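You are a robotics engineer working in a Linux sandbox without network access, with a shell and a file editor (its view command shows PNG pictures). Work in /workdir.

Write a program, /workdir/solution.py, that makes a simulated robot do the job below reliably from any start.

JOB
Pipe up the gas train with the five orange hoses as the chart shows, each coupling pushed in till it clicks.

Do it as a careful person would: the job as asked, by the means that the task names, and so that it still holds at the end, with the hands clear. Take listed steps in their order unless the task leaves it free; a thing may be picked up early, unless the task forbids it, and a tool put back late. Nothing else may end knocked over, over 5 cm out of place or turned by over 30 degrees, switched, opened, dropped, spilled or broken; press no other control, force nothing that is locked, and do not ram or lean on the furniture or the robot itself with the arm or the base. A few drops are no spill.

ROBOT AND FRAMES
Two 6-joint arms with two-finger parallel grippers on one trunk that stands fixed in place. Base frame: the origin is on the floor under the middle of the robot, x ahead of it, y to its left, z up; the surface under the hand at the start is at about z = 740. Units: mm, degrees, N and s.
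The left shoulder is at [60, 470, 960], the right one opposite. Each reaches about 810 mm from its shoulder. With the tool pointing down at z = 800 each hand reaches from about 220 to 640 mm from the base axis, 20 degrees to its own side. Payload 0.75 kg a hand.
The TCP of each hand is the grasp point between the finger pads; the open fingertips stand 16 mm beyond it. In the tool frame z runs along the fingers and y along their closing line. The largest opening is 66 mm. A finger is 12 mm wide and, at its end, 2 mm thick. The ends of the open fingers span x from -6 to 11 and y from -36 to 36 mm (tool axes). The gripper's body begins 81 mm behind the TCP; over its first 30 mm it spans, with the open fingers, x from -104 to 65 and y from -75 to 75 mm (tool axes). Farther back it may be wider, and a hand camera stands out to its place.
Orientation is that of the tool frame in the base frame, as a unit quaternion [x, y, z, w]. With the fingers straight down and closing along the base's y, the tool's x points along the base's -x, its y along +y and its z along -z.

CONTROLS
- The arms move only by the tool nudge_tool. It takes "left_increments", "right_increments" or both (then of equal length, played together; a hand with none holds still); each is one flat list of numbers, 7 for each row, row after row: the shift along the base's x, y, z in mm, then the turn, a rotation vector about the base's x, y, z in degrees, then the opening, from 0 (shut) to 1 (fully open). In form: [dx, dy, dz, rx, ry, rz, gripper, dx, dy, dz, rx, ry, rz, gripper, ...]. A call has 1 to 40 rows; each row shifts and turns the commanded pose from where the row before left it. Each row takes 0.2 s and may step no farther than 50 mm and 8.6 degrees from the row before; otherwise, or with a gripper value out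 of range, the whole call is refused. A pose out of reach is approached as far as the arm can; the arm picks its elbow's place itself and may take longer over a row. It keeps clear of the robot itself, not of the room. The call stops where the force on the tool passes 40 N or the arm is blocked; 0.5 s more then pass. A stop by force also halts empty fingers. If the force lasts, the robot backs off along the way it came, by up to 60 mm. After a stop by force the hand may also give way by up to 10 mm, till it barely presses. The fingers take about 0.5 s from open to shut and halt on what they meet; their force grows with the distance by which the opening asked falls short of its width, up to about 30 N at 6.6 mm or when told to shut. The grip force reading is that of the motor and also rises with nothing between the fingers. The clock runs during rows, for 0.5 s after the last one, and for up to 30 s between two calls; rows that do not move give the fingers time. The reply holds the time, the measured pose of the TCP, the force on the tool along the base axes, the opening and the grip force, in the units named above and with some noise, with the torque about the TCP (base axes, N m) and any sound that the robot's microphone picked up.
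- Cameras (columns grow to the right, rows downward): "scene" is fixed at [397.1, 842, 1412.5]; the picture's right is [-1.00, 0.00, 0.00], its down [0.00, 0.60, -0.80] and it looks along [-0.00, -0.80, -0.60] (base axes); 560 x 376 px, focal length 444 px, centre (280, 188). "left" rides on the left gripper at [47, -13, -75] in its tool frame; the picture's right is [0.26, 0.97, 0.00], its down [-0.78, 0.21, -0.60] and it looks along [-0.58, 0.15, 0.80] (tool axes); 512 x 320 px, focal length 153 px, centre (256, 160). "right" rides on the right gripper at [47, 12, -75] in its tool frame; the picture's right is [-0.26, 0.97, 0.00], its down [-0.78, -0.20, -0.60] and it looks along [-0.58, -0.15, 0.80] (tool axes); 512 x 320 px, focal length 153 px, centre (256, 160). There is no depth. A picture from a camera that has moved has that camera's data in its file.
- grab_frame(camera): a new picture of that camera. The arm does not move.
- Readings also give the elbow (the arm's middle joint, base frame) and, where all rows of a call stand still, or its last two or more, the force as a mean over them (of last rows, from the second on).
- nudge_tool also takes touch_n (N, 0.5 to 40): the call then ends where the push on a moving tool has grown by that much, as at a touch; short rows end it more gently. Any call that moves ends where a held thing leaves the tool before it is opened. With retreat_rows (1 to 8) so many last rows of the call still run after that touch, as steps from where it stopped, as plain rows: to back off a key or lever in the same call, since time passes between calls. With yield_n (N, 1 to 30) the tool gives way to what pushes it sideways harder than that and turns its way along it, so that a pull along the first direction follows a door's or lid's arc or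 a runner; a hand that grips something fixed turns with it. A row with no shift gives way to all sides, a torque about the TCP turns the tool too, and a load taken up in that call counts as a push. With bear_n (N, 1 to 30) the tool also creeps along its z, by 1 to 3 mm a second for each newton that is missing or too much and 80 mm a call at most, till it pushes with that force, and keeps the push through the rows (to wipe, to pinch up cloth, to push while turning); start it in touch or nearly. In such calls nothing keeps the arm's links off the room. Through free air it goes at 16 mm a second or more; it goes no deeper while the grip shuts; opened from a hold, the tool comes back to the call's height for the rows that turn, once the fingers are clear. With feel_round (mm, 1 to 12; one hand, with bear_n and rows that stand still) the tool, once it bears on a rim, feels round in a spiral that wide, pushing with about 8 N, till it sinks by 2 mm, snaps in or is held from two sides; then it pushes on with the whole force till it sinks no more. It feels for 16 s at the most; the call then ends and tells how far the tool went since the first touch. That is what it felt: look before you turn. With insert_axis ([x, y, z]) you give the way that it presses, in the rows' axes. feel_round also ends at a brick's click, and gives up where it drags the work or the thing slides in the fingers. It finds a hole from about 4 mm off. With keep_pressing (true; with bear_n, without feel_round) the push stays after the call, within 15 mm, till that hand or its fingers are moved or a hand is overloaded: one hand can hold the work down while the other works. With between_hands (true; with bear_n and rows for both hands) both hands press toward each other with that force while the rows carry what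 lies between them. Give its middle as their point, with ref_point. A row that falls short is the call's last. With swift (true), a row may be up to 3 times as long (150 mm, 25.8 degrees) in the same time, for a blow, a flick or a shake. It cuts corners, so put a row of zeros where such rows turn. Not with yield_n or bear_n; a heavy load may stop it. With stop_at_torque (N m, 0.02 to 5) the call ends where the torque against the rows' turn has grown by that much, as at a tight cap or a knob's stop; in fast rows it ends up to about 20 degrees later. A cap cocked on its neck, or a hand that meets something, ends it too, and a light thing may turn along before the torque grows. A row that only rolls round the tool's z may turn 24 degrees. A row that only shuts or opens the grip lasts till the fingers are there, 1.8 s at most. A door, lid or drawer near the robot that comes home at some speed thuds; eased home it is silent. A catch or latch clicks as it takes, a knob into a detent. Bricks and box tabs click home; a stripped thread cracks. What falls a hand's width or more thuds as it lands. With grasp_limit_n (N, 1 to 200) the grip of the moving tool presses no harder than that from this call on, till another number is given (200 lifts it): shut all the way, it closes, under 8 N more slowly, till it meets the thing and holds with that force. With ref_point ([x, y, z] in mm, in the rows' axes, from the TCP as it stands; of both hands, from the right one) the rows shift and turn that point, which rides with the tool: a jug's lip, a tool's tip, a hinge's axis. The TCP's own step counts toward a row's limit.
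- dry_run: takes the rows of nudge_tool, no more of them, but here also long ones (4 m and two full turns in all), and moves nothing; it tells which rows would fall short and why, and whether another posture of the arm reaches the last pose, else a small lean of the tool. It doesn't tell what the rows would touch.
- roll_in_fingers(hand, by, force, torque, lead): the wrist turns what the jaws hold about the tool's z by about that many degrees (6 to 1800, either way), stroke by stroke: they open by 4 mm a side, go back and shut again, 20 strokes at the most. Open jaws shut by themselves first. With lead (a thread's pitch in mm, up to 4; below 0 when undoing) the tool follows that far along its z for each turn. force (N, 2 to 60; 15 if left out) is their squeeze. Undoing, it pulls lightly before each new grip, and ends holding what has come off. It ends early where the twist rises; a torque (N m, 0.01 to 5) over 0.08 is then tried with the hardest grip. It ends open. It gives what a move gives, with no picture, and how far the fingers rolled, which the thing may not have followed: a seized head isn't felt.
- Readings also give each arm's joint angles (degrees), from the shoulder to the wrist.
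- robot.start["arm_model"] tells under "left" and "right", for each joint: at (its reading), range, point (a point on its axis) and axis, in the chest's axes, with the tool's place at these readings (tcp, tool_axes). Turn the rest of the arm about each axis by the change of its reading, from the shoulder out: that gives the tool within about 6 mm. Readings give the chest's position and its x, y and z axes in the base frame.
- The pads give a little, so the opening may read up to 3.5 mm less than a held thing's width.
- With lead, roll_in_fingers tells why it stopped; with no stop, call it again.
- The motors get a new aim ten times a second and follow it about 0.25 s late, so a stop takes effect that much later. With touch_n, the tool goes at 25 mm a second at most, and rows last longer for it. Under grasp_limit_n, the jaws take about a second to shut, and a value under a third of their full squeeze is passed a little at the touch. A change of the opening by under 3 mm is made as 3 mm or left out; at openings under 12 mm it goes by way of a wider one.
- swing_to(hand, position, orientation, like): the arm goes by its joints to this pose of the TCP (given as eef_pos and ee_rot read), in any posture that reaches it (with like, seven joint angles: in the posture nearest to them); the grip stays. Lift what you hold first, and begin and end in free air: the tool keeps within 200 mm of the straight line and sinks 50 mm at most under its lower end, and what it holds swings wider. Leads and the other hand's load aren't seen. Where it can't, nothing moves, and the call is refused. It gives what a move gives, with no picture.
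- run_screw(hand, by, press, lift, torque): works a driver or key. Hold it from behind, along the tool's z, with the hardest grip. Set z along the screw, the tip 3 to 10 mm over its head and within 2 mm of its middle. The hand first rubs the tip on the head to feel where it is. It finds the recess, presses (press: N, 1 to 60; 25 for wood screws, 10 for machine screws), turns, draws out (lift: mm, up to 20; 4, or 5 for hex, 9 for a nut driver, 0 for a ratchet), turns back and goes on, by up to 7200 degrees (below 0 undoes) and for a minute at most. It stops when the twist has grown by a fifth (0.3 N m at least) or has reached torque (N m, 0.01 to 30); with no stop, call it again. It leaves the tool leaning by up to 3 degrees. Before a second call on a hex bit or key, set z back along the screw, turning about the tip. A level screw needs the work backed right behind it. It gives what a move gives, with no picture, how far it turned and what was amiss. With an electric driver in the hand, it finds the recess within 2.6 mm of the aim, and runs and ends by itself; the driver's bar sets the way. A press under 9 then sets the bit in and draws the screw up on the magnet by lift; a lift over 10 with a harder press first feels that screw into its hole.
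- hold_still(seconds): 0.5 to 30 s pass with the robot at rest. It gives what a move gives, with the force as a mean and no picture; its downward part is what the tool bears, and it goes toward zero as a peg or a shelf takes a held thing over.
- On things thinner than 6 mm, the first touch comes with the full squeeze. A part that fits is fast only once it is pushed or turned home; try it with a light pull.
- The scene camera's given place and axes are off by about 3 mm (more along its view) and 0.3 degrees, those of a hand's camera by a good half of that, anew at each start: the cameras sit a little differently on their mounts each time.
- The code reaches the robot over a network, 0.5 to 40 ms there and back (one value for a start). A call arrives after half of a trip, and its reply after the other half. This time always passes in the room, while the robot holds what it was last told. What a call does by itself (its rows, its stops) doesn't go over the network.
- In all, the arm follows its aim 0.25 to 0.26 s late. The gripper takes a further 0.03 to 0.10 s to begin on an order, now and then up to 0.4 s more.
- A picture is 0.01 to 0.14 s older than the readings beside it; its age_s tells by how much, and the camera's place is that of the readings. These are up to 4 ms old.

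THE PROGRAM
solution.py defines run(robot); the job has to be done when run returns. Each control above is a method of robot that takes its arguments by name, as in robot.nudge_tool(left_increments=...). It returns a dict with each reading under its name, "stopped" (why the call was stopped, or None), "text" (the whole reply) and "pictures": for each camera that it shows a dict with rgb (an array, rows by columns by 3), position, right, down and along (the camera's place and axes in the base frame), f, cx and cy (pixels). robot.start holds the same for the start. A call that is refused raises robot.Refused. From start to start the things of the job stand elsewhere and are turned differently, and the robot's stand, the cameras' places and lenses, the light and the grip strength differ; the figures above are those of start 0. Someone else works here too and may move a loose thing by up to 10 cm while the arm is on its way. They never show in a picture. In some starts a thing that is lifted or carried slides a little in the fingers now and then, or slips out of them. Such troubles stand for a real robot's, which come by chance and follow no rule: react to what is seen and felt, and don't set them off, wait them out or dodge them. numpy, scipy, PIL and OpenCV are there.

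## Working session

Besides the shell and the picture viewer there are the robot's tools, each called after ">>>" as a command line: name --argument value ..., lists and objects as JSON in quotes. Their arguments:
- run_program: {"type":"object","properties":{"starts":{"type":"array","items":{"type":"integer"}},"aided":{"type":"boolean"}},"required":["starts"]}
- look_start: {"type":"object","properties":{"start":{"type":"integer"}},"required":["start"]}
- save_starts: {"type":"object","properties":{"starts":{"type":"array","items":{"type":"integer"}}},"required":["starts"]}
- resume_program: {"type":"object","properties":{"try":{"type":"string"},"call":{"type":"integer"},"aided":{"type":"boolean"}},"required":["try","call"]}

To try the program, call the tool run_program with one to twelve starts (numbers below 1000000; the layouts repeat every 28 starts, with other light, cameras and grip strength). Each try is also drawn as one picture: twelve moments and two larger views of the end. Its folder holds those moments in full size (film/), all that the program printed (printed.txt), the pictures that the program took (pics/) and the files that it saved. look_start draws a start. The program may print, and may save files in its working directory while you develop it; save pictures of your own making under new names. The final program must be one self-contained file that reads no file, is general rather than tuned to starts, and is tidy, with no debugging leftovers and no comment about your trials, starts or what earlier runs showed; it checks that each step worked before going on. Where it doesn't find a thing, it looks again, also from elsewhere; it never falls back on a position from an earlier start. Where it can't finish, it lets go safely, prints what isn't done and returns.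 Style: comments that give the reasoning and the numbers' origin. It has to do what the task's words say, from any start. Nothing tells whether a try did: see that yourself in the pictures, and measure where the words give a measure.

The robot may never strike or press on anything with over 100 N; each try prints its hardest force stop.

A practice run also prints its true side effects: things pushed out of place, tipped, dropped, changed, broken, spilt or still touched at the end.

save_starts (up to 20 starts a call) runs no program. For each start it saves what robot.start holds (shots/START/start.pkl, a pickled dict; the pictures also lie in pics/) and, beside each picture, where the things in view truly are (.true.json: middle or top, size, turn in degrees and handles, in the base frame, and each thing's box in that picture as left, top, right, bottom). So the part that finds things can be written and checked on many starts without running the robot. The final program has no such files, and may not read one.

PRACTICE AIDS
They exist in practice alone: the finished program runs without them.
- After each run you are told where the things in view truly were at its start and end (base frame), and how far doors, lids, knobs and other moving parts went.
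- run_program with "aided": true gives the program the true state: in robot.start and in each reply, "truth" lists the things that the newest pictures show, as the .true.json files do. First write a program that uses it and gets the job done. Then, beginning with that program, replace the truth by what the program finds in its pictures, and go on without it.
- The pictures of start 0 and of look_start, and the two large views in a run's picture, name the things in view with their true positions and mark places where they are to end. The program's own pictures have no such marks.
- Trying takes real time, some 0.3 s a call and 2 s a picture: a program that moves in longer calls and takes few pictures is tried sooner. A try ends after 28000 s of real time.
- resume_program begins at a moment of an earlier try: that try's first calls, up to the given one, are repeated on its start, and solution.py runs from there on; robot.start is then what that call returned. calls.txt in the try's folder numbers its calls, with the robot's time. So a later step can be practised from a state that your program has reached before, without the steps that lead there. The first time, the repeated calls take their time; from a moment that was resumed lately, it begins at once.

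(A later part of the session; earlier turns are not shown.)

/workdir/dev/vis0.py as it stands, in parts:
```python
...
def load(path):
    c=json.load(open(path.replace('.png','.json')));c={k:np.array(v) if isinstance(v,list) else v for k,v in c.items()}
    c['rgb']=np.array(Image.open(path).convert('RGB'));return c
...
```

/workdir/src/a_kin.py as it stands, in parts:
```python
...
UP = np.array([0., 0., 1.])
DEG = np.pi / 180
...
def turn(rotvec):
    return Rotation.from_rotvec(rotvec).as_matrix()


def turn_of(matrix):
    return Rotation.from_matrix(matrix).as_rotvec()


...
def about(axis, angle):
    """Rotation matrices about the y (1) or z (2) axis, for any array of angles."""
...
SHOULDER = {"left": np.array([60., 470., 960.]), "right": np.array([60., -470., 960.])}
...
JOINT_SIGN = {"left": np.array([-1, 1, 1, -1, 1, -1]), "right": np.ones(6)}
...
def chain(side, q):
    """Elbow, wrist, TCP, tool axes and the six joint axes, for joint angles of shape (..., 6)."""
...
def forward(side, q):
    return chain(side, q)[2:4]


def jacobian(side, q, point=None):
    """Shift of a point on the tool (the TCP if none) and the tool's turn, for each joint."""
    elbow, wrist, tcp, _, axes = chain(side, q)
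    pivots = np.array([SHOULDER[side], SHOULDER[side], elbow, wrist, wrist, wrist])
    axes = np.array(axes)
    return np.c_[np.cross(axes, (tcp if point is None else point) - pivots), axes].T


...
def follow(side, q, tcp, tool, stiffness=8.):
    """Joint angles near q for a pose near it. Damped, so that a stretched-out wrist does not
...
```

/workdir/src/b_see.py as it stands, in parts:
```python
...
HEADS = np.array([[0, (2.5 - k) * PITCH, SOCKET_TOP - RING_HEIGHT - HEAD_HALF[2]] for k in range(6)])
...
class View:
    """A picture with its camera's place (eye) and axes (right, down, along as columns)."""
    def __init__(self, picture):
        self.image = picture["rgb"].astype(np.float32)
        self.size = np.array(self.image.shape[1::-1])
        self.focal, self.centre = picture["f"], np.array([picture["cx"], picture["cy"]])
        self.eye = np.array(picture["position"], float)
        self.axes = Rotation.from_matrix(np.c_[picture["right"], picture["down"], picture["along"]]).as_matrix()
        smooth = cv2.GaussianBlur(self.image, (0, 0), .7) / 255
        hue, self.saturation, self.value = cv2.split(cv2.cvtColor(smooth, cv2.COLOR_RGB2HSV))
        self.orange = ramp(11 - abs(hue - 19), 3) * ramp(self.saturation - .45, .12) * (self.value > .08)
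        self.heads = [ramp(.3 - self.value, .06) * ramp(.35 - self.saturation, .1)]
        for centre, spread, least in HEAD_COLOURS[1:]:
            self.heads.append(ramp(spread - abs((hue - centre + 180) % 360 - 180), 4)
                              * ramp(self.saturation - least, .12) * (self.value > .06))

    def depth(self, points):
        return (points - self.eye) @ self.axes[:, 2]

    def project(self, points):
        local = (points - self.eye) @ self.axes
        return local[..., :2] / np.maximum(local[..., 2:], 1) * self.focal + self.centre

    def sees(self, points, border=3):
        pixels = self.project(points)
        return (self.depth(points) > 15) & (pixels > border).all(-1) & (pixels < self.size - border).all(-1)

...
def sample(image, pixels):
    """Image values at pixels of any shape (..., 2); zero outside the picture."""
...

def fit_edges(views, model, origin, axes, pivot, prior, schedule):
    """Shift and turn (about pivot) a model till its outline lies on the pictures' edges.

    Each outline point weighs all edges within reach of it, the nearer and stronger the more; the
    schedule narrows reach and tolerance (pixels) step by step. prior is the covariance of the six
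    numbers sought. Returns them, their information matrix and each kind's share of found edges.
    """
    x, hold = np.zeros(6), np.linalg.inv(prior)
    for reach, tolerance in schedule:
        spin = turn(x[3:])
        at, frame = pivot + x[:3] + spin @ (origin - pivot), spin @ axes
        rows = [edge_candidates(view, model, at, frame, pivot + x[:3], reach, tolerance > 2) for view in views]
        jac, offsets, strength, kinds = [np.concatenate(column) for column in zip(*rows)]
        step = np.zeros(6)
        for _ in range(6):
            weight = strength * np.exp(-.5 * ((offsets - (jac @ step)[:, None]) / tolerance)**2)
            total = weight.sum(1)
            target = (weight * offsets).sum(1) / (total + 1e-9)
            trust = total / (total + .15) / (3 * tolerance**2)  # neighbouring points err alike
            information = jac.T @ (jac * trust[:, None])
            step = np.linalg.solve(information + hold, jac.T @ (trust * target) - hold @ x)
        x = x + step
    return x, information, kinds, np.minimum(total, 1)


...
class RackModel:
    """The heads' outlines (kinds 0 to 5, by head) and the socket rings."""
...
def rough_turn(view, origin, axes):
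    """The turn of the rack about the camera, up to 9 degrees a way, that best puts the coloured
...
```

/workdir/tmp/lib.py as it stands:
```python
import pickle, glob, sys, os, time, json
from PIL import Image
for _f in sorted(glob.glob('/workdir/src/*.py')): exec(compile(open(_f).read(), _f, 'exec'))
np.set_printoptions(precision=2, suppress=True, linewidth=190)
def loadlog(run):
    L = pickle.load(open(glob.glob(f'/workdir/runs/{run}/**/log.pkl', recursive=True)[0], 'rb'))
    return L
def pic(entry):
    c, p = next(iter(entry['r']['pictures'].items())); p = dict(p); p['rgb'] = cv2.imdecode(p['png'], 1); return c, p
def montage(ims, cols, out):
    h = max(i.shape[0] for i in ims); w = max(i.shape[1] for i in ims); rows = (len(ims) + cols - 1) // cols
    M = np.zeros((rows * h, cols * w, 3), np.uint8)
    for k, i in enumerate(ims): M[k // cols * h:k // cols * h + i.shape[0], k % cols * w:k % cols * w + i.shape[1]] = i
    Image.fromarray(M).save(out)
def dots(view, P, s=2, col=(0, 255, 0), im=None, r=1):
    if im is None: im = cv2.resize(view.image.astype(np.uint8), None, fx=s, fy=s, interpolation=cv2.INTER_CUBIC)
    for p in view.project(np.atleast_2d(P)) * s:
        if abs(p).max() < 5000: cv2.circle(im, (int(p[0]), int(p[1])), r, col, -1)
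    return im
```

View /workdir/tmp/f_013_start8.png

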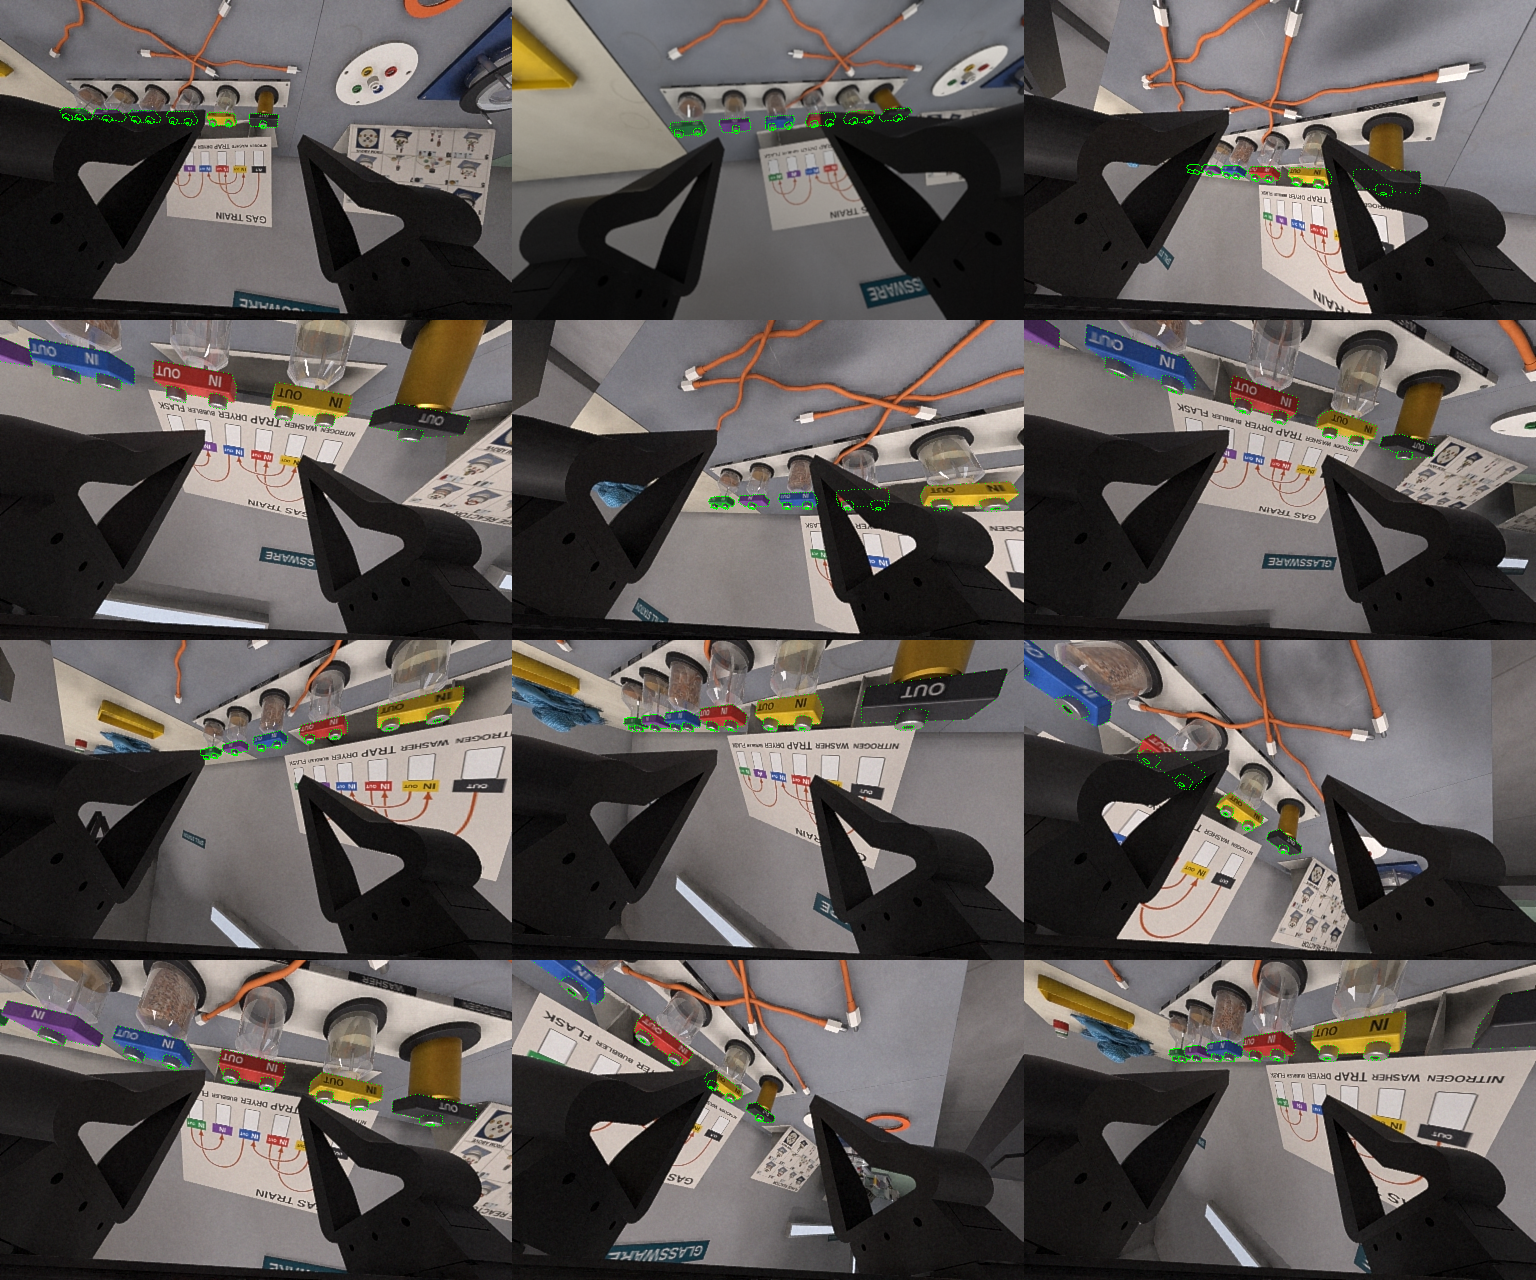

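```bash
cd /workdir; cat > tmp/model.py <<'EOF'
exec(open('/workdir/tmp/lib.py').read())
out=pickle.load(open('/workdir/tmp/fits.pkl','rb'))
def loads(side,q):
    e,w,t,R,ax=chain(side,q);S=SHOULDER[side];piv=[S,S,e,w,w,w]
    pts=[((S+e)/2,.8,1),((e+w)/2,.7,2),(w,.3,3),(w+R[:,2]*80,.75,5)]
    return np.array([sum(m*9.8e-3*np.cross(p-piv[j],-UP)@ax[j] for p,m,k in pts if k>=j) for j in range(6)])
def feats(d,kind):
    side,q=d['c'],d['q'];J=jacobian(side,q,d['eye0']);e,w,t,R,ax=chain(side,q)
    F=[np.r_[np.eye(3),np.zeros((3,3))],np.r_[np.cross(UP,d['eye0']-[550,0,0]),UP][:,None],J];S=[8,8,3,.01]+[.03]*6
    tau=loads(side,q)
    if 'g' in kind: F.append((J*tau)[:,1:5]);S+=[.003,.005,.03,.03]
    if 's' in kind: F.append((J*np.tanh(tau/.05))[:,3:5]);S+=[.02,.02]
    if 'q' in kind: F.append(J*(q-[0,.3,1.8,0,.6,0]));S+=[.02]*6
    if 'h' in kind: F+=[J*np.sin(q),J*np.cos(q)];S+=[.02]*12
    if 'l' in kind:
        frames=[(SHOULDER[side],np.eye(3)),(SHOULDER[side],about(2,q[0])),(e,about(2,q[0])@about(1,q[1])),(w,about(2,q[0])@about(1,q[1]+q[2])),(w,about(2,q[0])@about(1,q[1]+q[2])@about(2,q[3])),(t,R)]
        for p,M in frames: F.append(np.r_[np.cross(M.T,d['eye0']-p).T,M]);S+=[.01]*3
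    if 'm' in kind: F.append(np.r_[R,np.zeros((3,3))]);S+=[1.5]*3;F.append(np.r_[np.zeros((3,3)),R]);S+=[.005]*3
    return np.hstack(F),np.array(S)
for kind in ['m','mg','mgs','ml','mlg','mq','mgq','mh','mgh','mlgh']:
  allr=[];
  for run,res in out.items():
    for side in('left','right'):
        D=[d for d in res if d['c']==side and d['good']>.25]
        X=[feats(d,kind)[0] for d in D];S=feats(D[0],kind)[1];Y=[np.r_[d['eye']-d['eye0'],turn_of(d['ax']@d['ax0'].T)] for d in D]
        W=[np.linalg.inv(np.linalg.inv(d['H']+1e-6*np.eye(6))+np.diag([.5,.5,.5,.002,.002,.002])**2) for d in D]
        for i in list(range(len(D)))+[-1]:
            A=np.diag(1/S**2)+sum(x.T@w@x for k,(x,w) in enumerate(zip(X,W)) if k!=i);b=sum(x.T@w@y for k,(x,w,y) in enumerate(zip(X,W,Y)) if k!=i)
            c=np.linalg.solve(A,b)
            if i>=0: allr.append((Y[i]-X[i]@c)*[1,1,1,1/DEG,1/DEG,1/DEG])
        if kind in('m','mg'): print('   ',run,side,c[:3],c[3:]/DEG)
  allr=np.array(allr);print(kind,'LOO rms',np.sqrt((allr**2).mean(0)),'med',np.median(abs(allr),0)*1.48)
EOF
python tmp/model.py
```

```text
    013_start0 left [-1.06  1.3  -2.6 ] [   0.03    0.34   -0.33   -0.1    -0.79   -0.74   -1.17   78.61   82.38 -129.75   -0.03    0.08   -0.08]
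    013_start0 right [12.09  6.48 -1.19] [  0.26   0.33  -0.09   0.08  -2.93   3.82   2.74 134.25 142.07  -8.11  -0.13  -0.23   0.01]
    013_start8 left [-7.17  4.45  0.82] [   0.05   -0.48    0.19    0.15    1.09   -3.63    1.68   16.11  110.1  -137.02    0.23   -0.35   -0.01]
    013_start8 right [-4.7   0.77 -1.07] [ -0.24  -0.06   0.07  -0.02   0.72  -3.44  -0.95 -39.62 -92.44  38.44  -0.15   0.03   0.01]
    013_start13 left [-2.1  -0.84 -2.55] [   0.2     0.63   -0.34   -0.03   -2.72   -0.35    2.12   18.24  -26.88 -115.36   -0.13   -0.2     0.07]
    013_start13 right [ 1.63 -5.46 -2.08] [  0.19  -1.04  -0.4    0.38   2.7    1.63   2.02  54.91 -51.09 -52.22   0.04  -0.21   0.09]
    013_start22 left [ 3.38 -0.4   0.87] [ -0.11   0.12   0.28  -0.12   0.04   0.04  -1.13 106.57  42.07 -30.95  -0.16   0.2   -0.07]
    013_start22 right [-1.77 -0.69 -2.17] [ -0.05  -0.01  -0.07  -0.03   0.18  -1.83   0.18  62.85  50.38 -41.97   0.03   0.01  -0.02]
m LOO rms [1.93 1.53 2.33 0.26 0.63 0.32] med [1.1  0.6  1.59 0.13 0.52 0.17]
    013_start0 left [-0.98  1.1  -2.79] [   0.03    0.37   -0.21   -0.42   -0.78   -0.73   -1.16   -0.02    0.09    0.05   -0.09   81.49   79.58 -150.11   -0.      0.06   -0.08]
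    013_start0 right [11.29  6.72 -0.23] [  0.21   0.23   0.27  -1.01  -3.08   3.81   2.64  -0.03   0.28   1.06  -0.18 141.22 151.74  14.78  -0.23  -0.41   0.01]
    013_start8 left [-5.45  2.1  -0.63] [   0.09   -0.45   -0.69    0.12    1.38   -3.45    1.67    0.03    0.19    1.41   -1.07   41.54  102.24 -142.24    0.43   -0.41   -0.01]
    013_start8 right [-3.96  1.04 -2.  ] [ -0.21  -0.02  -0.26   0.28   0.71  -3.37  -0.9    0.02  -0.05  -0.3   -0.57 -33.06 -91.59  12.57  -0.12   0.15   0.01]
    013_start13 left [-2.47 -0.85 -4.5 ] [   0.21    0.64   -0.45   -0.17   -2.74   -0.29    2.16    0.      0.01   -0.67   -0.34    9.23  -23.01 -149.51   -0.15   -0.04    0.07]
    013_start13 right [ 1.85 -5.   -3.31] [  0.18  -1.06  -0.59  -0.09   2.67   1.66   2.     0.     0.14  -0.01  -0.24  57.06 -49.96 -69.87   0.04  -0.2    0.09]
    013_start22 left [ 2.76 -0.45  0.14] [ -0.08   0.19   0.4   -0.7    0.09   0.04  -1.05  -0.01   0.14   0.01  -0.12 111.75  38.12 -45.56  -0.12   0.19  -0.07]
    013_start22 right [-2.22 -1.06 -1.72] [ -0.05  -0.03   0.29  -0.28   0.21  -1.82   0.21  -0.02   0.02  -0.41  -0.15  64.81  42.08 -63.21  -0.01   0.05  -0.01]
mg LOO rms [1.99 1.58 2.36 0.26 0.61 0.31] med [1.05 0.69 1.52 0.12 0.47 0.16]
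mgs LOO rms [1.99 1.61 2.38 0.26 0.61 0.31] med [1.05 0.67 1.58 0.13 0.49 0.17]
ml LOO rms [1.83 1.62 2.17 0.28 0.55 0.29] med [1.06 0.62 1.39 0.11 0.45 0.19]
mlg LOO rms [1.85 1.64 2.19 0.28 0.55 0.3 ] med [1.   0.62 1.48 0.14 0.45 0.16]
mq LOO rms [1.97 1.68 2.22 0.28 0.62 0.3 ] med [0.99 0.7  1.53 0.13 0.53 0.16]
mgq LOO rms [1.98 1.69 2.17 0.28 0.62 0.3 ] med [1.14 0.64 1.61 0.12 0.46 0.14]
mh LOO rms [1.98 1.69 2.2  0.27 0.6  0.32] med [1.02 0.66 1.52 0.12 0.49 0.15]
mgh LOO rms [1.98 1.67 2.2  0.27 0.6  0.32] med [1.   0.64 1.57 0.13 0.47 0.17]
mlgh LOO rms [1.84 1.76 2.12 0.32 0.56 0.32] med [1.18 0.62 1.56 0.12 0.49 0.16]
```

```bash
cd /workdir; cat > tmp/fing.py <<'EOF'
exec(open('/workdir/tmp/lib.py').read())
# carve the finger's shape from dark masks at two openings
st=pickle.load(open('shots/0/start.pkl','rb'));R=Rotation.from_quat(st['left_ee_rot']).as_matrix();v=View(st['pictures']['left'])
eye=(v.eye-st['left_eef_pos'])@R+[1.4,1.4,-2.3];ax=R.T@v.axes
def mk(files):
    ims=np.array([np.array(Image.open(f).convert('RGB')).max(2) for f in files]);return (np.percentile(ims,80,axis=0)<62).astype(np.float32)
m66=mk(sorted(glob.glob('runs/013_start0/pics/*left.png'))[1:]);m14=mk(sorted(glob.glob('runs/007_start0/pics/*left.png'))[-25:-4]+sorted(glob.glob('runs/005_start0/pics/*left.png'))[-6:])
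v.eye,v.axes=eye,ax
G=np.stack(np.meshgrid(np.arange(-40,45.),np.arange(-25,60.),np.arange(-80,24.),indexing='ij'),-1)
ok=np.ones(G.shape[:3],bool)
for m,w in((m66,66),(m14,14.5)):
    m=cv2.morphologyEx(m,cv2.MORPH_CLOSE,np.ones((5,5)))
    c,_=cv2.findContours(m.astype(np.uint8),cv2.RETR_EXTERNAL,cv2.CHAIN_APPROX_NONE)
    for s in(1,-1):
        P=G*[1,s,1]+[0,s*w/2,0];ok&=(sample(m,v.project(P))>.5)|~v.sees(P)
for z in range(-70,24,6):
    sl=ok[:,:,z+80]
    print(z,[(x,int(np.flatnonzero(sl[x+40]).min()-25),int(np.flatnonzero(sl[x+40]).max()-25)) for x in(-12,-6,0,6,10,14,18,22,26) if sl[x+40].any()])
F=np.array([[-6,0,16],[11,0,16],[11,3,16],[-6,3,16],[15,0,-15],[17,20,-30],[19,30,-42],[21,30,-60],[21,-8,-60],[-14,0,-30],[-20,-8,-60]])
ims=[]
for m,w in((m66,66),(m14,14.5)):
    v.image=np.dstack([255-m*200]*3);im=None
    for s in(1,-1):
        P=F*[1,s,1]+[0,s*w/2,0];im=dots(v,P,1.5,im=im,r=3,col=(255,0,0));cv2.polylines(im,[cv2.convexHull((v.project(P)*1.5).astype(np.int32))],True,(0,160,0))
    ims.append(im)
montage(ims,2,'tmp/a.png')
EOF
python tmp/fing.py
```

```text
-70 [(-12, -25, 59), (-6, -25, 59), (0, 8, 59), (6, 8, 59), (10, 7, 38), (14, 7, 59), (18, 7, 59), (22, -9, 59), (26, -11, 59)]
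-64 [(-12, 9, 59), (-6, 8, 59), (0, 8, 56), (6, 7, 47), (10, 7, 35), (14, 6, 32), (18, -8, 59), (22, -9, 59), (26, -11, 59)]
-58 [(-12, 8, 52), (-6, 7, 59), (0, 7, 56), (6, 6, 38), (10, 6, 35), (14, 6, 32), (18, 6, 28), (22, 5, 24), (26, 5, 59)]
-52 [(-12, 7, 52), (-6, 7, 48), (0, 6, 43), (6, 14, 38), (10, 14, 35), (14, 14, 34), (18, 10, 32), (22, -9, 30), (26, -10, 27)]
-46 [(-12, 7, 52), (-6, 7, 48), (0, 6, 43), (6, 28, 41), (10, 24, 39), (14, 7, 37), (18, 5, 35), (22, -9, 32), (26, -10, 28)]
-40 [(-12, 7, 52), (-6, 6, 49), (0, 6, 47), (6, 30, 45), (10, 6, 42), (14, 5, 40), (18, -8, 37), (22, -9, 32), (26, -10, -4)]
-34 [(-12, 6, 56), (-6, 6, 53), (0, 5, 50), (6, 10, 47), (10, 4, 44), (14, 4, 41), (18, -7, 37), (22, -9, 10), (26, -9, -7)]
-28 [(-12, 6, 21), (-6, 5, 57), (0, 5, 53), (6, 7, 49), (10, 4, 45), (14, 4, 41), (18, -7, 19), (22, -8, -7)]
-22 [(-12, 5, 59), (-6, 5, 59), (0, 4, 55), (6, 4, 50), (10, 4, 45), (14, 3, 23), (18, 0, 11), (22, -7, -7)]
-16 [(-12, 5, 59), (-6, 4, 59), (0, 4, 56), (6, 3, 49), (10, 3, 26), (14, 3, 18), (18, 3, 3)]
-10 [(-12, 4, 59), (-6, 4, 59), (0, 3, 56), (6, 3, 29), (10, 2, 21), (14, -1, 12), (18, -5, -5)]
-4 [(-12, 5, 59), (-6, 3, 59), (0, 3, 34), (6, 3, 23), (10, -1, 17), (14, 2, 4)]
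2 [(-12, 5, 59), (-6, 3, 59), (0, 2, 30), (6, 2, 19), (10, 2, 11)]
8 [(-12, 6, 59), (-6, 3, 36), (0, 2, 25), (6, 2, 14), (10, 2, 5)]
14 [(-12, 7, 59), (-6, 3, 31), (0, 1, 20), (6, 2, 9)]
20 [(-12, 7, 38), (-6, 4, 26), (0, 2, 15), (6, 2, 4)]
```

View /workdir/tmp/a.png

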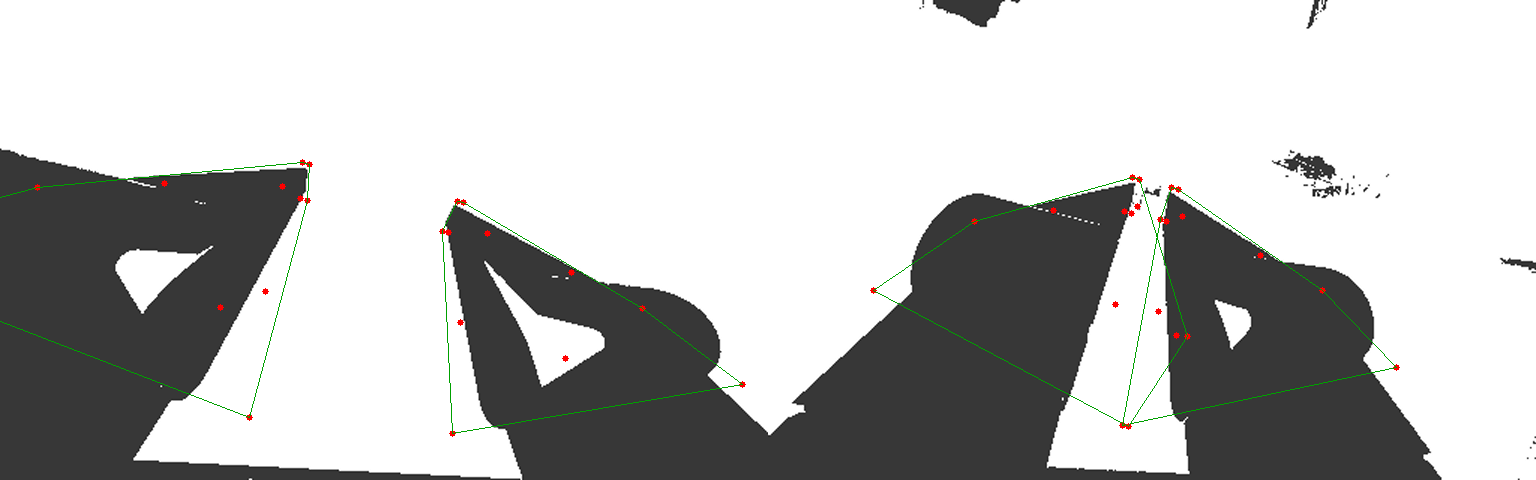

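```bash
cd /workdir; cat >> src/b_see.py <<'EOF'


# ---------------------------------------------------------------- calibration

# One finger's hull in tool axes, y counted outward from its pad; measured from its silhouettes.
FINGER = np.array([[-6, .5, 16], [9.5, .5, 16], [9.5, 3, 16], [16, 22, -27], [20, 37, -36], [22, 38, -50],
                   [24, 36, -68], [15, 5, -68], [-20, 7, -60]])


class Calibration:
    """A Kalman filter for where the rack stands and how each arm truly sits.

    The motors' readings miss the hand by degrees, but nearly all of that is a fixed offset on each
    joint, and the rest the camera's seat. Every picture of the rack refines these.
    State: the rack's shift and turn (6), then for each arm its joint offsets (6) and its camera's
    shift and turn in tool axes (6).
    """
    FIRST = {"left": 6, "right": 18}
    SCATTER = np.diag([.4] * 3 + [.12 * DEG] * 3)**2  # what changes from posture to posture

    def __init__(self, start):
        self.mounts = {}
        for side in self.FIRST:
            view = View(start["pictures"][side])
            tool = Rotation.from_quat(start[side + "_ee_rot"]).as_matrix()
            self.mounts[side] = (view.eye - start[side + "_eef_pos"]) @ tool, tool.T @ view.axes
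        self.begin(np.zeros(3), np.eye(3))

    def begin(self, origin, axes):
        self.guess, self.state = (origin, axes), np.zeros(30)
        arm = [*np.array([.7, .5, .5, 2.5, 2.5, 2.5]) * DEG, 1.5, 1.5, 1.5, *[.2 * DEG] * 3]
        self.cov = np.diag([30, 30, 1.5, 1e-4, 1e-4, 4 * DEG] + arm + arm)**2

    def rack(self):
        return self.guess[0] + self.state[:3], about(2, self.state[5]) @ self.guess[1]

    def offsets(self, side):
        return self.state[self.FIRST[side]:][:6]

    def mount(self, side):
        """The camera's place and axes in tool axes."""
        seat = self.state[self.FIRST[side] + 6:][:6]
        return self.mounts[side][0] + seat[:3], turn(seat[3:]) @ self.mounts[side][1]

    def adopt(self, view, side, q, width):
        """Note which hand took a fresh picture, at which read joint angles, and what its fingers hide."""
        tool = view.axes @ self.mounts[side][1].T
        view.side, view.q = side, follow(side, q, view.eye - tool @ self.mounts[side][0], tool, 2.)
        view.eye, view.axes = self.mount(side)
        hidden = np.zeros(view.size[::-1], np.uint8)
        for s in (1, -1):
            corners = view.project((FINGER + [0, width / 2, 0]) * [1, s, 1])
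            cv2.fillConvexPoly(hidden, cv2.convexHull(corners.round().astype(np.int32)), 1)
        view.clear = 1 - hidden.astype(np.float32)
        self.place(view)

    def place(self, view):
        """Put the view's camera where the filter expects it."""
        tcp, tool = forward(view.side, view.q + self.offsets(view.side))
        eye, axes = self.mount(view.side)
        view.eye, view.axes = tcp + tool @ eye, tool @ axes

    def tool_pose(self, view):
        eye, axes = self.mount(view.side)
        tool = view.axes @ axes.T
        return view.eye - tool @ eye, tool

    def effect(self, view):
        """How the state moves the rack as this camera sees it: shift and turn about the eye."""
        first, q = self.FIRST[view.side], view.q + self.offsets(view.side)
        effect = np.zeros((6, 30))
        effect[:, :6] = np.eye(6)
        effect[:3, 5] = np.cross(UP, view.eye - self.rack()[0])
        effect[:, first:first + 6] = -jacobian(view.side, q, view.eye)
        effect[:, first + 6:first + 12] = -np.kron(np.eye(2), forward(view.side, q)[1])
        return effect

    def update(self, view, plugged=()):
        """Fit the rack in a view, learn from it and correct the view's pose. False if not seen."""
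        self.place(view)
        effect, (origin, axes) = self.effect(view), self.rack()
        expected = effect @ self.cov @ effect.T + self.SCATTER
        schedule, first = [(4, 1.5), (3, .8), (2, .5)], np.zeros(6)
        if np.trace(expected[3:, 3:]) > (1.2 * DEG)**2 or np.trace(expected[:3, :3]) > 6**2:
            first[3:] = rough_turn(view, origin, axes)
            schedule = [(14, 7), (10, 4), (8, 3)] + schedule
        else:
            schedule = [(6, 2.5)] + schedule
        x, information, kinds, found = fit_edges([view], RackModel(plugged), origin, axes, view.eye,
                                                 expected, schedule, first)
        found = found[kinds < 6]
        hold = np.linalg.inv(expected)
        view.fit = found.mean() if len(found) else 0, len(found), x @ hold @ x
        if len(found) < 25 or found.mean() < .4 or x @ hold @ x > 40:
            return False
        gain = self.cov @ effect.T @ hold
        self.state = self.state + gain @ x
        self.cov = self.cov - gain @ (expected - np.linalg.inv(hold + information)) @ gain.T
        seen_at, seen_axes = view.eye + x[:3] + turn(x[3:]) @ (origin - view.eye), turn(x[3:]) @ axes
        origin, axes = self.rack()
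        view.eye, view.axes = origin + axes @ (seen_axes.T @ (view.eye - seen_at)), axes @ seen_axes.T @ view.axes
        return True
EOF
python - <<'EOF'
s=open('/workdir/src/b_see.py').read()
s=s.replace("def fit_edges(views, model, origin, axes, pivot, prior, schedule):","def fit_edges(views, model, origin, axes, pivot, prior, schedule, x=np.zeros(6)):")
s=s.replace("    x, hold = np.zeros(6), np.linalg.inv(prior)\n","    hold = np.linalg.inv(prior)\n")
s=s.replace("        return (self.depth(points) > 15) & (pixels > border).all(-1) & (pixels < self.size - border).all(-1)",
"        return ((self.depth(points) > 15) & (pixels > border).all(-1) & (pixels < self.size - border).all(-1)\n                & (sample(self.clear, pixels) > .5))")
s=s.replace("        smooth = cv2.GaussianBlur","        self.clear = np.ones(self.size[::-1], np.float32)  # where no finger is in the way\n        smooth = cv2.GaussianBlur")
open('/workdir/src/b_see.py','w').write(s)
EOF
cat > tmp/kal.py <<'EOF'
exec(open('/workdir/tmp/lib.py').read())
keep={}
for run in ['013_start0','013_start8','013_start13','013_start22']:
    L=loadlog(run);rk=[l for l in L if l.get('note')=='rack'][0];ims=[];last=None
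    st=pickle.load(open('/workdir/shots/%s/start.pkl'%run.split('start')[1],'rb'))
    C=Calibration(st);C.begin(rk['o'],rk['R']);V=[]
    for l in L:
        if l.get('call')=='grab_frame':
            c,p=pic(l);v=View(p);q=np.array(last[c+'_joint angles'])[[0,1,3,4,5,6]]*DEG*JOINT_SIGN[c]
            C.adopt(v,c,q,last[c+'_grip_width']);e0,a0=v.eye,v.axes;ok=C.update(v);V.append(v)
            if len(V)<6 or not ok or 17<len(V)<22: print(len(V),c,ok,np.array(v.fit),v.eye-e0,turn_of(v.axes@a0.T)/DEG,C.rack()[0],turn_of(C.rack()[1])[2]/DEG)
        elif 'call' in l: last=l['r']
    print(run,C.rack()[0],C.offsets('left')/DEG,C.offsets('right')/DEG,C.state[12:15],C.state[24:27]);print(np.sqrt(np.diag(C.cov)).round(3))
    for v in V: C.place(v)
    keep[run]=(C,V)
    if run=='013_start8':
        o,R=C.rack();a=np.linspace(0,6.28,60)
        for v in (V[3],V[7],V[12],V[19]):
            im=dots(v,np.vstack([o+[0,y,z]+r*np.c_[np.cos(a),np.sin(a),0*a] for y in HEADS[:,1] for z,r in((748,32),)]),2,r=0)
            t=np.linspace(-1,1,80)[:,None];P=np.vstack([o+[-44,0,747]+t*[0,350,0],o+[0,350,747]+t*[44,0,0],o+[0,-350,747]+t*[44,0,0]]);im=dots(v,P,2,im=im,r=0,col=(255,0,0))
            c,_=cv2.findContours((1-v.clear).astype(np.uint8),cv2.RETR_EXTERNAL,cv2.CHAIN_APPROX_NONE);cv2.drawContours(im,[k*2 for k in c],-1,(0,200,255));ims.append(im[:420])
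        montage(ims,2,'tmp/a.png')
pickle.dump(keep,open('tmp/keep.pkl','wb'))
EOF
python tmp/kal.py
```

```text
1 left True [  0.7  131.     2.05] [-1.51 -3.17  1.37] [-1.79  0.36  0.89] [557.38  54.23  -0.2 ] -0.6365113165937248
2 right True [ 0.72 62.    4.1 ] [ 2.15 -7.57 -3.41] [-2.94  0.42 -3.16] [554.1   53.64  -0.09] -0.7169840570949062
3 left True [  0.65 103.     2.18] [ 1.09  1.24 -2.27] [ 0.79 -0.26  0.3 ] [556.82  51.9    0.21] -0.7942732570301299
4 left True [  0.77 112.     2.76] [-0.37  0.13  0.55] [-0.09  0.23 -0.23] [556.34  52.73   0.08] -0.494061584381998
5 left True [  0.58 210.     7.55] [-1.46  0.98 -0.1 ] [ 0.2  -0.07 -0.34] [556.21  54.1    0.94] -0.5404222114672209
18 left True [  0.55 178.     2.18] [-0.21 -0.    0.04] [-0.14 -0.04 -0.13] [556.24  56.18   1.98] -0.3578517736397503
19 right True [  0.67 143.     4.13] [-3.84  2.84  2.67] [-0.54  0.64  0.21] [553.6   52.91   1.89] -0.72505025867951
20 right True [  0.75 134.     2.56] [ 0.83  0.08 -0.2 ] [-0.11  0.06 -0.36] [552.99  52.13   1.8 ] -0.8052504822255503
21 right True [  0.69 164.     1.01] [-0.3  -0.06  0.06] [0.09 0.09 0.16] [552.67  51.78   1.89] -0.8503724807963311
28 right False [  0.65 134.    56.35] [0. 0. 0.] [0. 0. 0.] [551.53  50.51   2.  ] -1.011549326973044
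34 right False [  0.55 119.    43.29] [0. 0. 0.] [0. 0. 0.] [551.77  50.7    2.23] -0.9788770561679716
013_start0 [551.77  50.7    2.23] [-0.64 -0.32 -0.07 -0.81 -0.75 -1.24] [-0.16  0.12 -0.29 -2.65  3.94  2.72] [ 1.44  1.49 -2.27] [ 0.77  2.78 -0.17]
[0.61 0.72 0.7  0.   0.   0.   0.   0.   0.   0.   0.   0.   0.47 0.39 0.49 0.   0.   0.   0.   0.   0.   0.   0.   0.   0.44 0.37 0.46 0.   0.   0.  ]
1 left True [ 0.63 79.    6.55] [ 1.54 -1.03  3.26] [-1.33 -2.92 -2.55] [568.18 -86.56  -0.45] 0.7348643985847575
2 right True [  0.45 133.     1.65] [2.09 6.33 0.91] [ 2.41 -1.23  1.03] [562.17 -92.1   -0.31] -0.05343848296836776
3 left True [  0.63 124.     4.93] [ 0.22  0.04 -4.99] [ 0.3  -0.38  0.52] [565.45 -95.65  -0.27] -0.3038049194312537
4 left True [  0.68 161.     1.19] [-1.25 -1.    0.22] [-0.34 -0.04 -0.08] [565.4  -95.11   0.03] -0.1278214747401947
5 left True [  0.58 140.     6.42] [ 1.96  1.11 -0.14] [0.39 0.28 0.16] [565.77 -94.28  -0.7 ] -0.11022924779354071
8 left False [  0.2  206.     8.79] [0. 0. 0.] [0. 0. 0.] [566.56 -92.87  -0.93] -0.003456128463013266
12 left False [  0.25 179.    49.82] [0. 0. 0.] [0. 0. 0.] [566.7  -91.89  -1.55] -0.022177787891124
18 left True [  0.66 105.     1.78] [-0.16  0.32  0.06] [ 0.12  0.02 -0.  ] [567.3  -91.51  -1.44] -0.007873713211595242
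19 right True [  0.52 219.     2.12] [ 1.02 -2.53  1.32] [ 0.15  0.01 -0.04] [566.29 -92.31  -1.41] -0.1147154459600959
20 right True [  0.6  177.     2.98] [ 0.73 -1.05 -0.22] [ 0.02 -0.17  0.1 ] [566.17 -92.43  -1.43] -0.12472927310144127
21 right True [  0.5  107.     0.83] [ 0.24 -0.03  0.11] [-0.15 -0.08  0.01] [566.08 -92.51  -1.27] -0.13777930085081394
24 right False [ 0.54 17.    0.37] [0. 0. 0.] [0. 0. 0.] [566.38 -92.18  -1.33] -0.11101426476071541
34 right False [  0.03 174.     6.4 ] [0. 0. 0.] [0. 0. 0.] [567.28 -91.22  -0.71] -0.04701371141981735
013_start8 [567.28 -91.22  -0.71] [-0.31  0.26 -0.1   0.8  -3.57  1.93] [-0.45  0.13 -0.08  0.86 -3.34 -1.07] [ 0.4   1.6  -2.98] [-0.17 -1.81  1.74]
[0.61 0.7  0.69 0.   0.   0.   0.   0.   0.   0.   0.   0.   0.38 0.34 0.45 0.   0.   0.   0.   0.   0.   0.   0.   0.   0.41 0.33 0.46 0.   0.   0.  ]
1 left True [  0.67 113.     0.95] [-1.77 -2.83  1.18] [-1.35  1.13  1.45] [566.23  69.91  -0.08] 2.4887022357032165
2 right True [ 0.67 85.    5.56] [-2.48 -0.45 -2.64] [ 1.25  2.57 -3.16] [556.34  65.16   0.05] 0.33308065192858444
3 left True [ 0.61 96.    4.79] [ 4.43  4.67 -1.4 ] [-0.06 -1.49  0.38] [557.52  58.54  -0.13] -0.29569232004166973
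4 left True [  0.69 106.     3.79] [-1.2   0.5  -0.63] [ 0.26  0.04 -0.05] [557.93  58.    -0.45] -0.20206669512185318
5 left True [  0.55 209.     2.29] [-0.48 -0.59 -0.48] [-0.1  -0.04  0.23] [557.39  58.45  -0.42] -0.05672095399669092
18 left True [  0.5  167.     2.48] [ 0.22  0.29 -0.27] [-0.14 -0.03  0.01] [557.81  59.06   1.06] 0.11203636735255734
19 right True [  0.65 121.     5.16] [ 2.97 -3.64 -1.56] [ 0.42 -0.07 -0.14] [557.02  58.23   1.23] 0.002019258976068463
20 right True [  0.65 149.     2.73] [-1.19 -0.26  0.68] [0.24 0.13 0.01] [556.83  58.07   1.3 ] -0.02911159764310585
21 right True [  0.67 120.     2.38] [0.52 0.27 0.31] [ 0.11 -0.11 -0.15] [556.69  57.91   1.23] -0.04894445932566706
013_start13 [554.79  56.8    2.  ] [ 0.58 -0.28 -0.02 -2.71 -0.34  2.19] [-1.48 -0.34  0.4   2.64  1.65  1.97] [ 0.08  0.3  -2.22] [ 0.65 -2.26 -1.7 ]
[0.57 0.67 0.67 0.   0.   0.   0.   0.   0.   0.   0.   0.   0.45 0.38 0.48 0.   0.   0.   0.   0.   0.   0.   0.   0.   0.42 0.38 0.43 0.   0.   0.  ]
1 left True [  0.47 170.     0.18] [-0.36  0.21  0.46] [0.08 0.12 0.13] [503.46 -93.11  -0.07] -1.2160600456596768
2 right True [  0.59 201.     0.98] [0.81 4.3  0.4 ] [ 1.62 -0.67  0.15] [511.63 -88.76   0.06] -0.1435820766219118
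3 left True [  0.49 120.     5.59] [ 2.85  1.35 -1.4 ] [ 0.14 -0.08  0.38] [509.71 -89.17  -0.32] -0.1931843890946552
4 left True [  0.56 127.     3.08] [-0.19 -1.47 -0.  ] [-0.62  0.03 -0.01] [509.16 -87.83   0.17] 0.20660886310645377
5 left True [  0.45 149.     0.54] [-0.09  0.32  0.16] [0.12 0.   0.03] [508.95 -87.61  -0.01] 0.2230579537835319
18 left True [ 0.55 82.    1.56] [0.32 0.06 0.22] [-0.04 -0.09  0.05] [508.   -87.53  -1.02] 0.23843405353539024
19 right True [  0.66 153.     1.32] [-1.22  0.75 -1.06] [ 0.29 -0.32  0.22] [509.16 -86.6   -0.9 ] 0.3534939861972032
20 right True [  0.57 182.     2.17] [-0.17  0.89 -1.03] [-0.08 -0.12 -0.04] [508.87 -86.91  -0.78] 0.32480781305757467
21 right True [  0.62 132.     0.61] [ 0.26  0.03 -0.22] [-0.01 -0.    0.01] [508.8  -86.97  -0.68] 0.31594547974805837
013_start22 [509.07 -86.52   0.21] [ 0.42  0.11  0.02 -0.    0.05 -1.08] [ 0.3  -0.08  0.1   0.24 -1.86  0.19] [ 1.69  0.67 -0.87] [2.06 1.02 0.08]
[0.64 0.71 0.62 0.   0.   0.   0.   0.   0.   0.   0.   0.   0.32 0.31 0.41 0.   0.   0.   0.   0.   0.   0.   0.   0.   0.39 0.4  0.5  0.   0.   0.  ]
```

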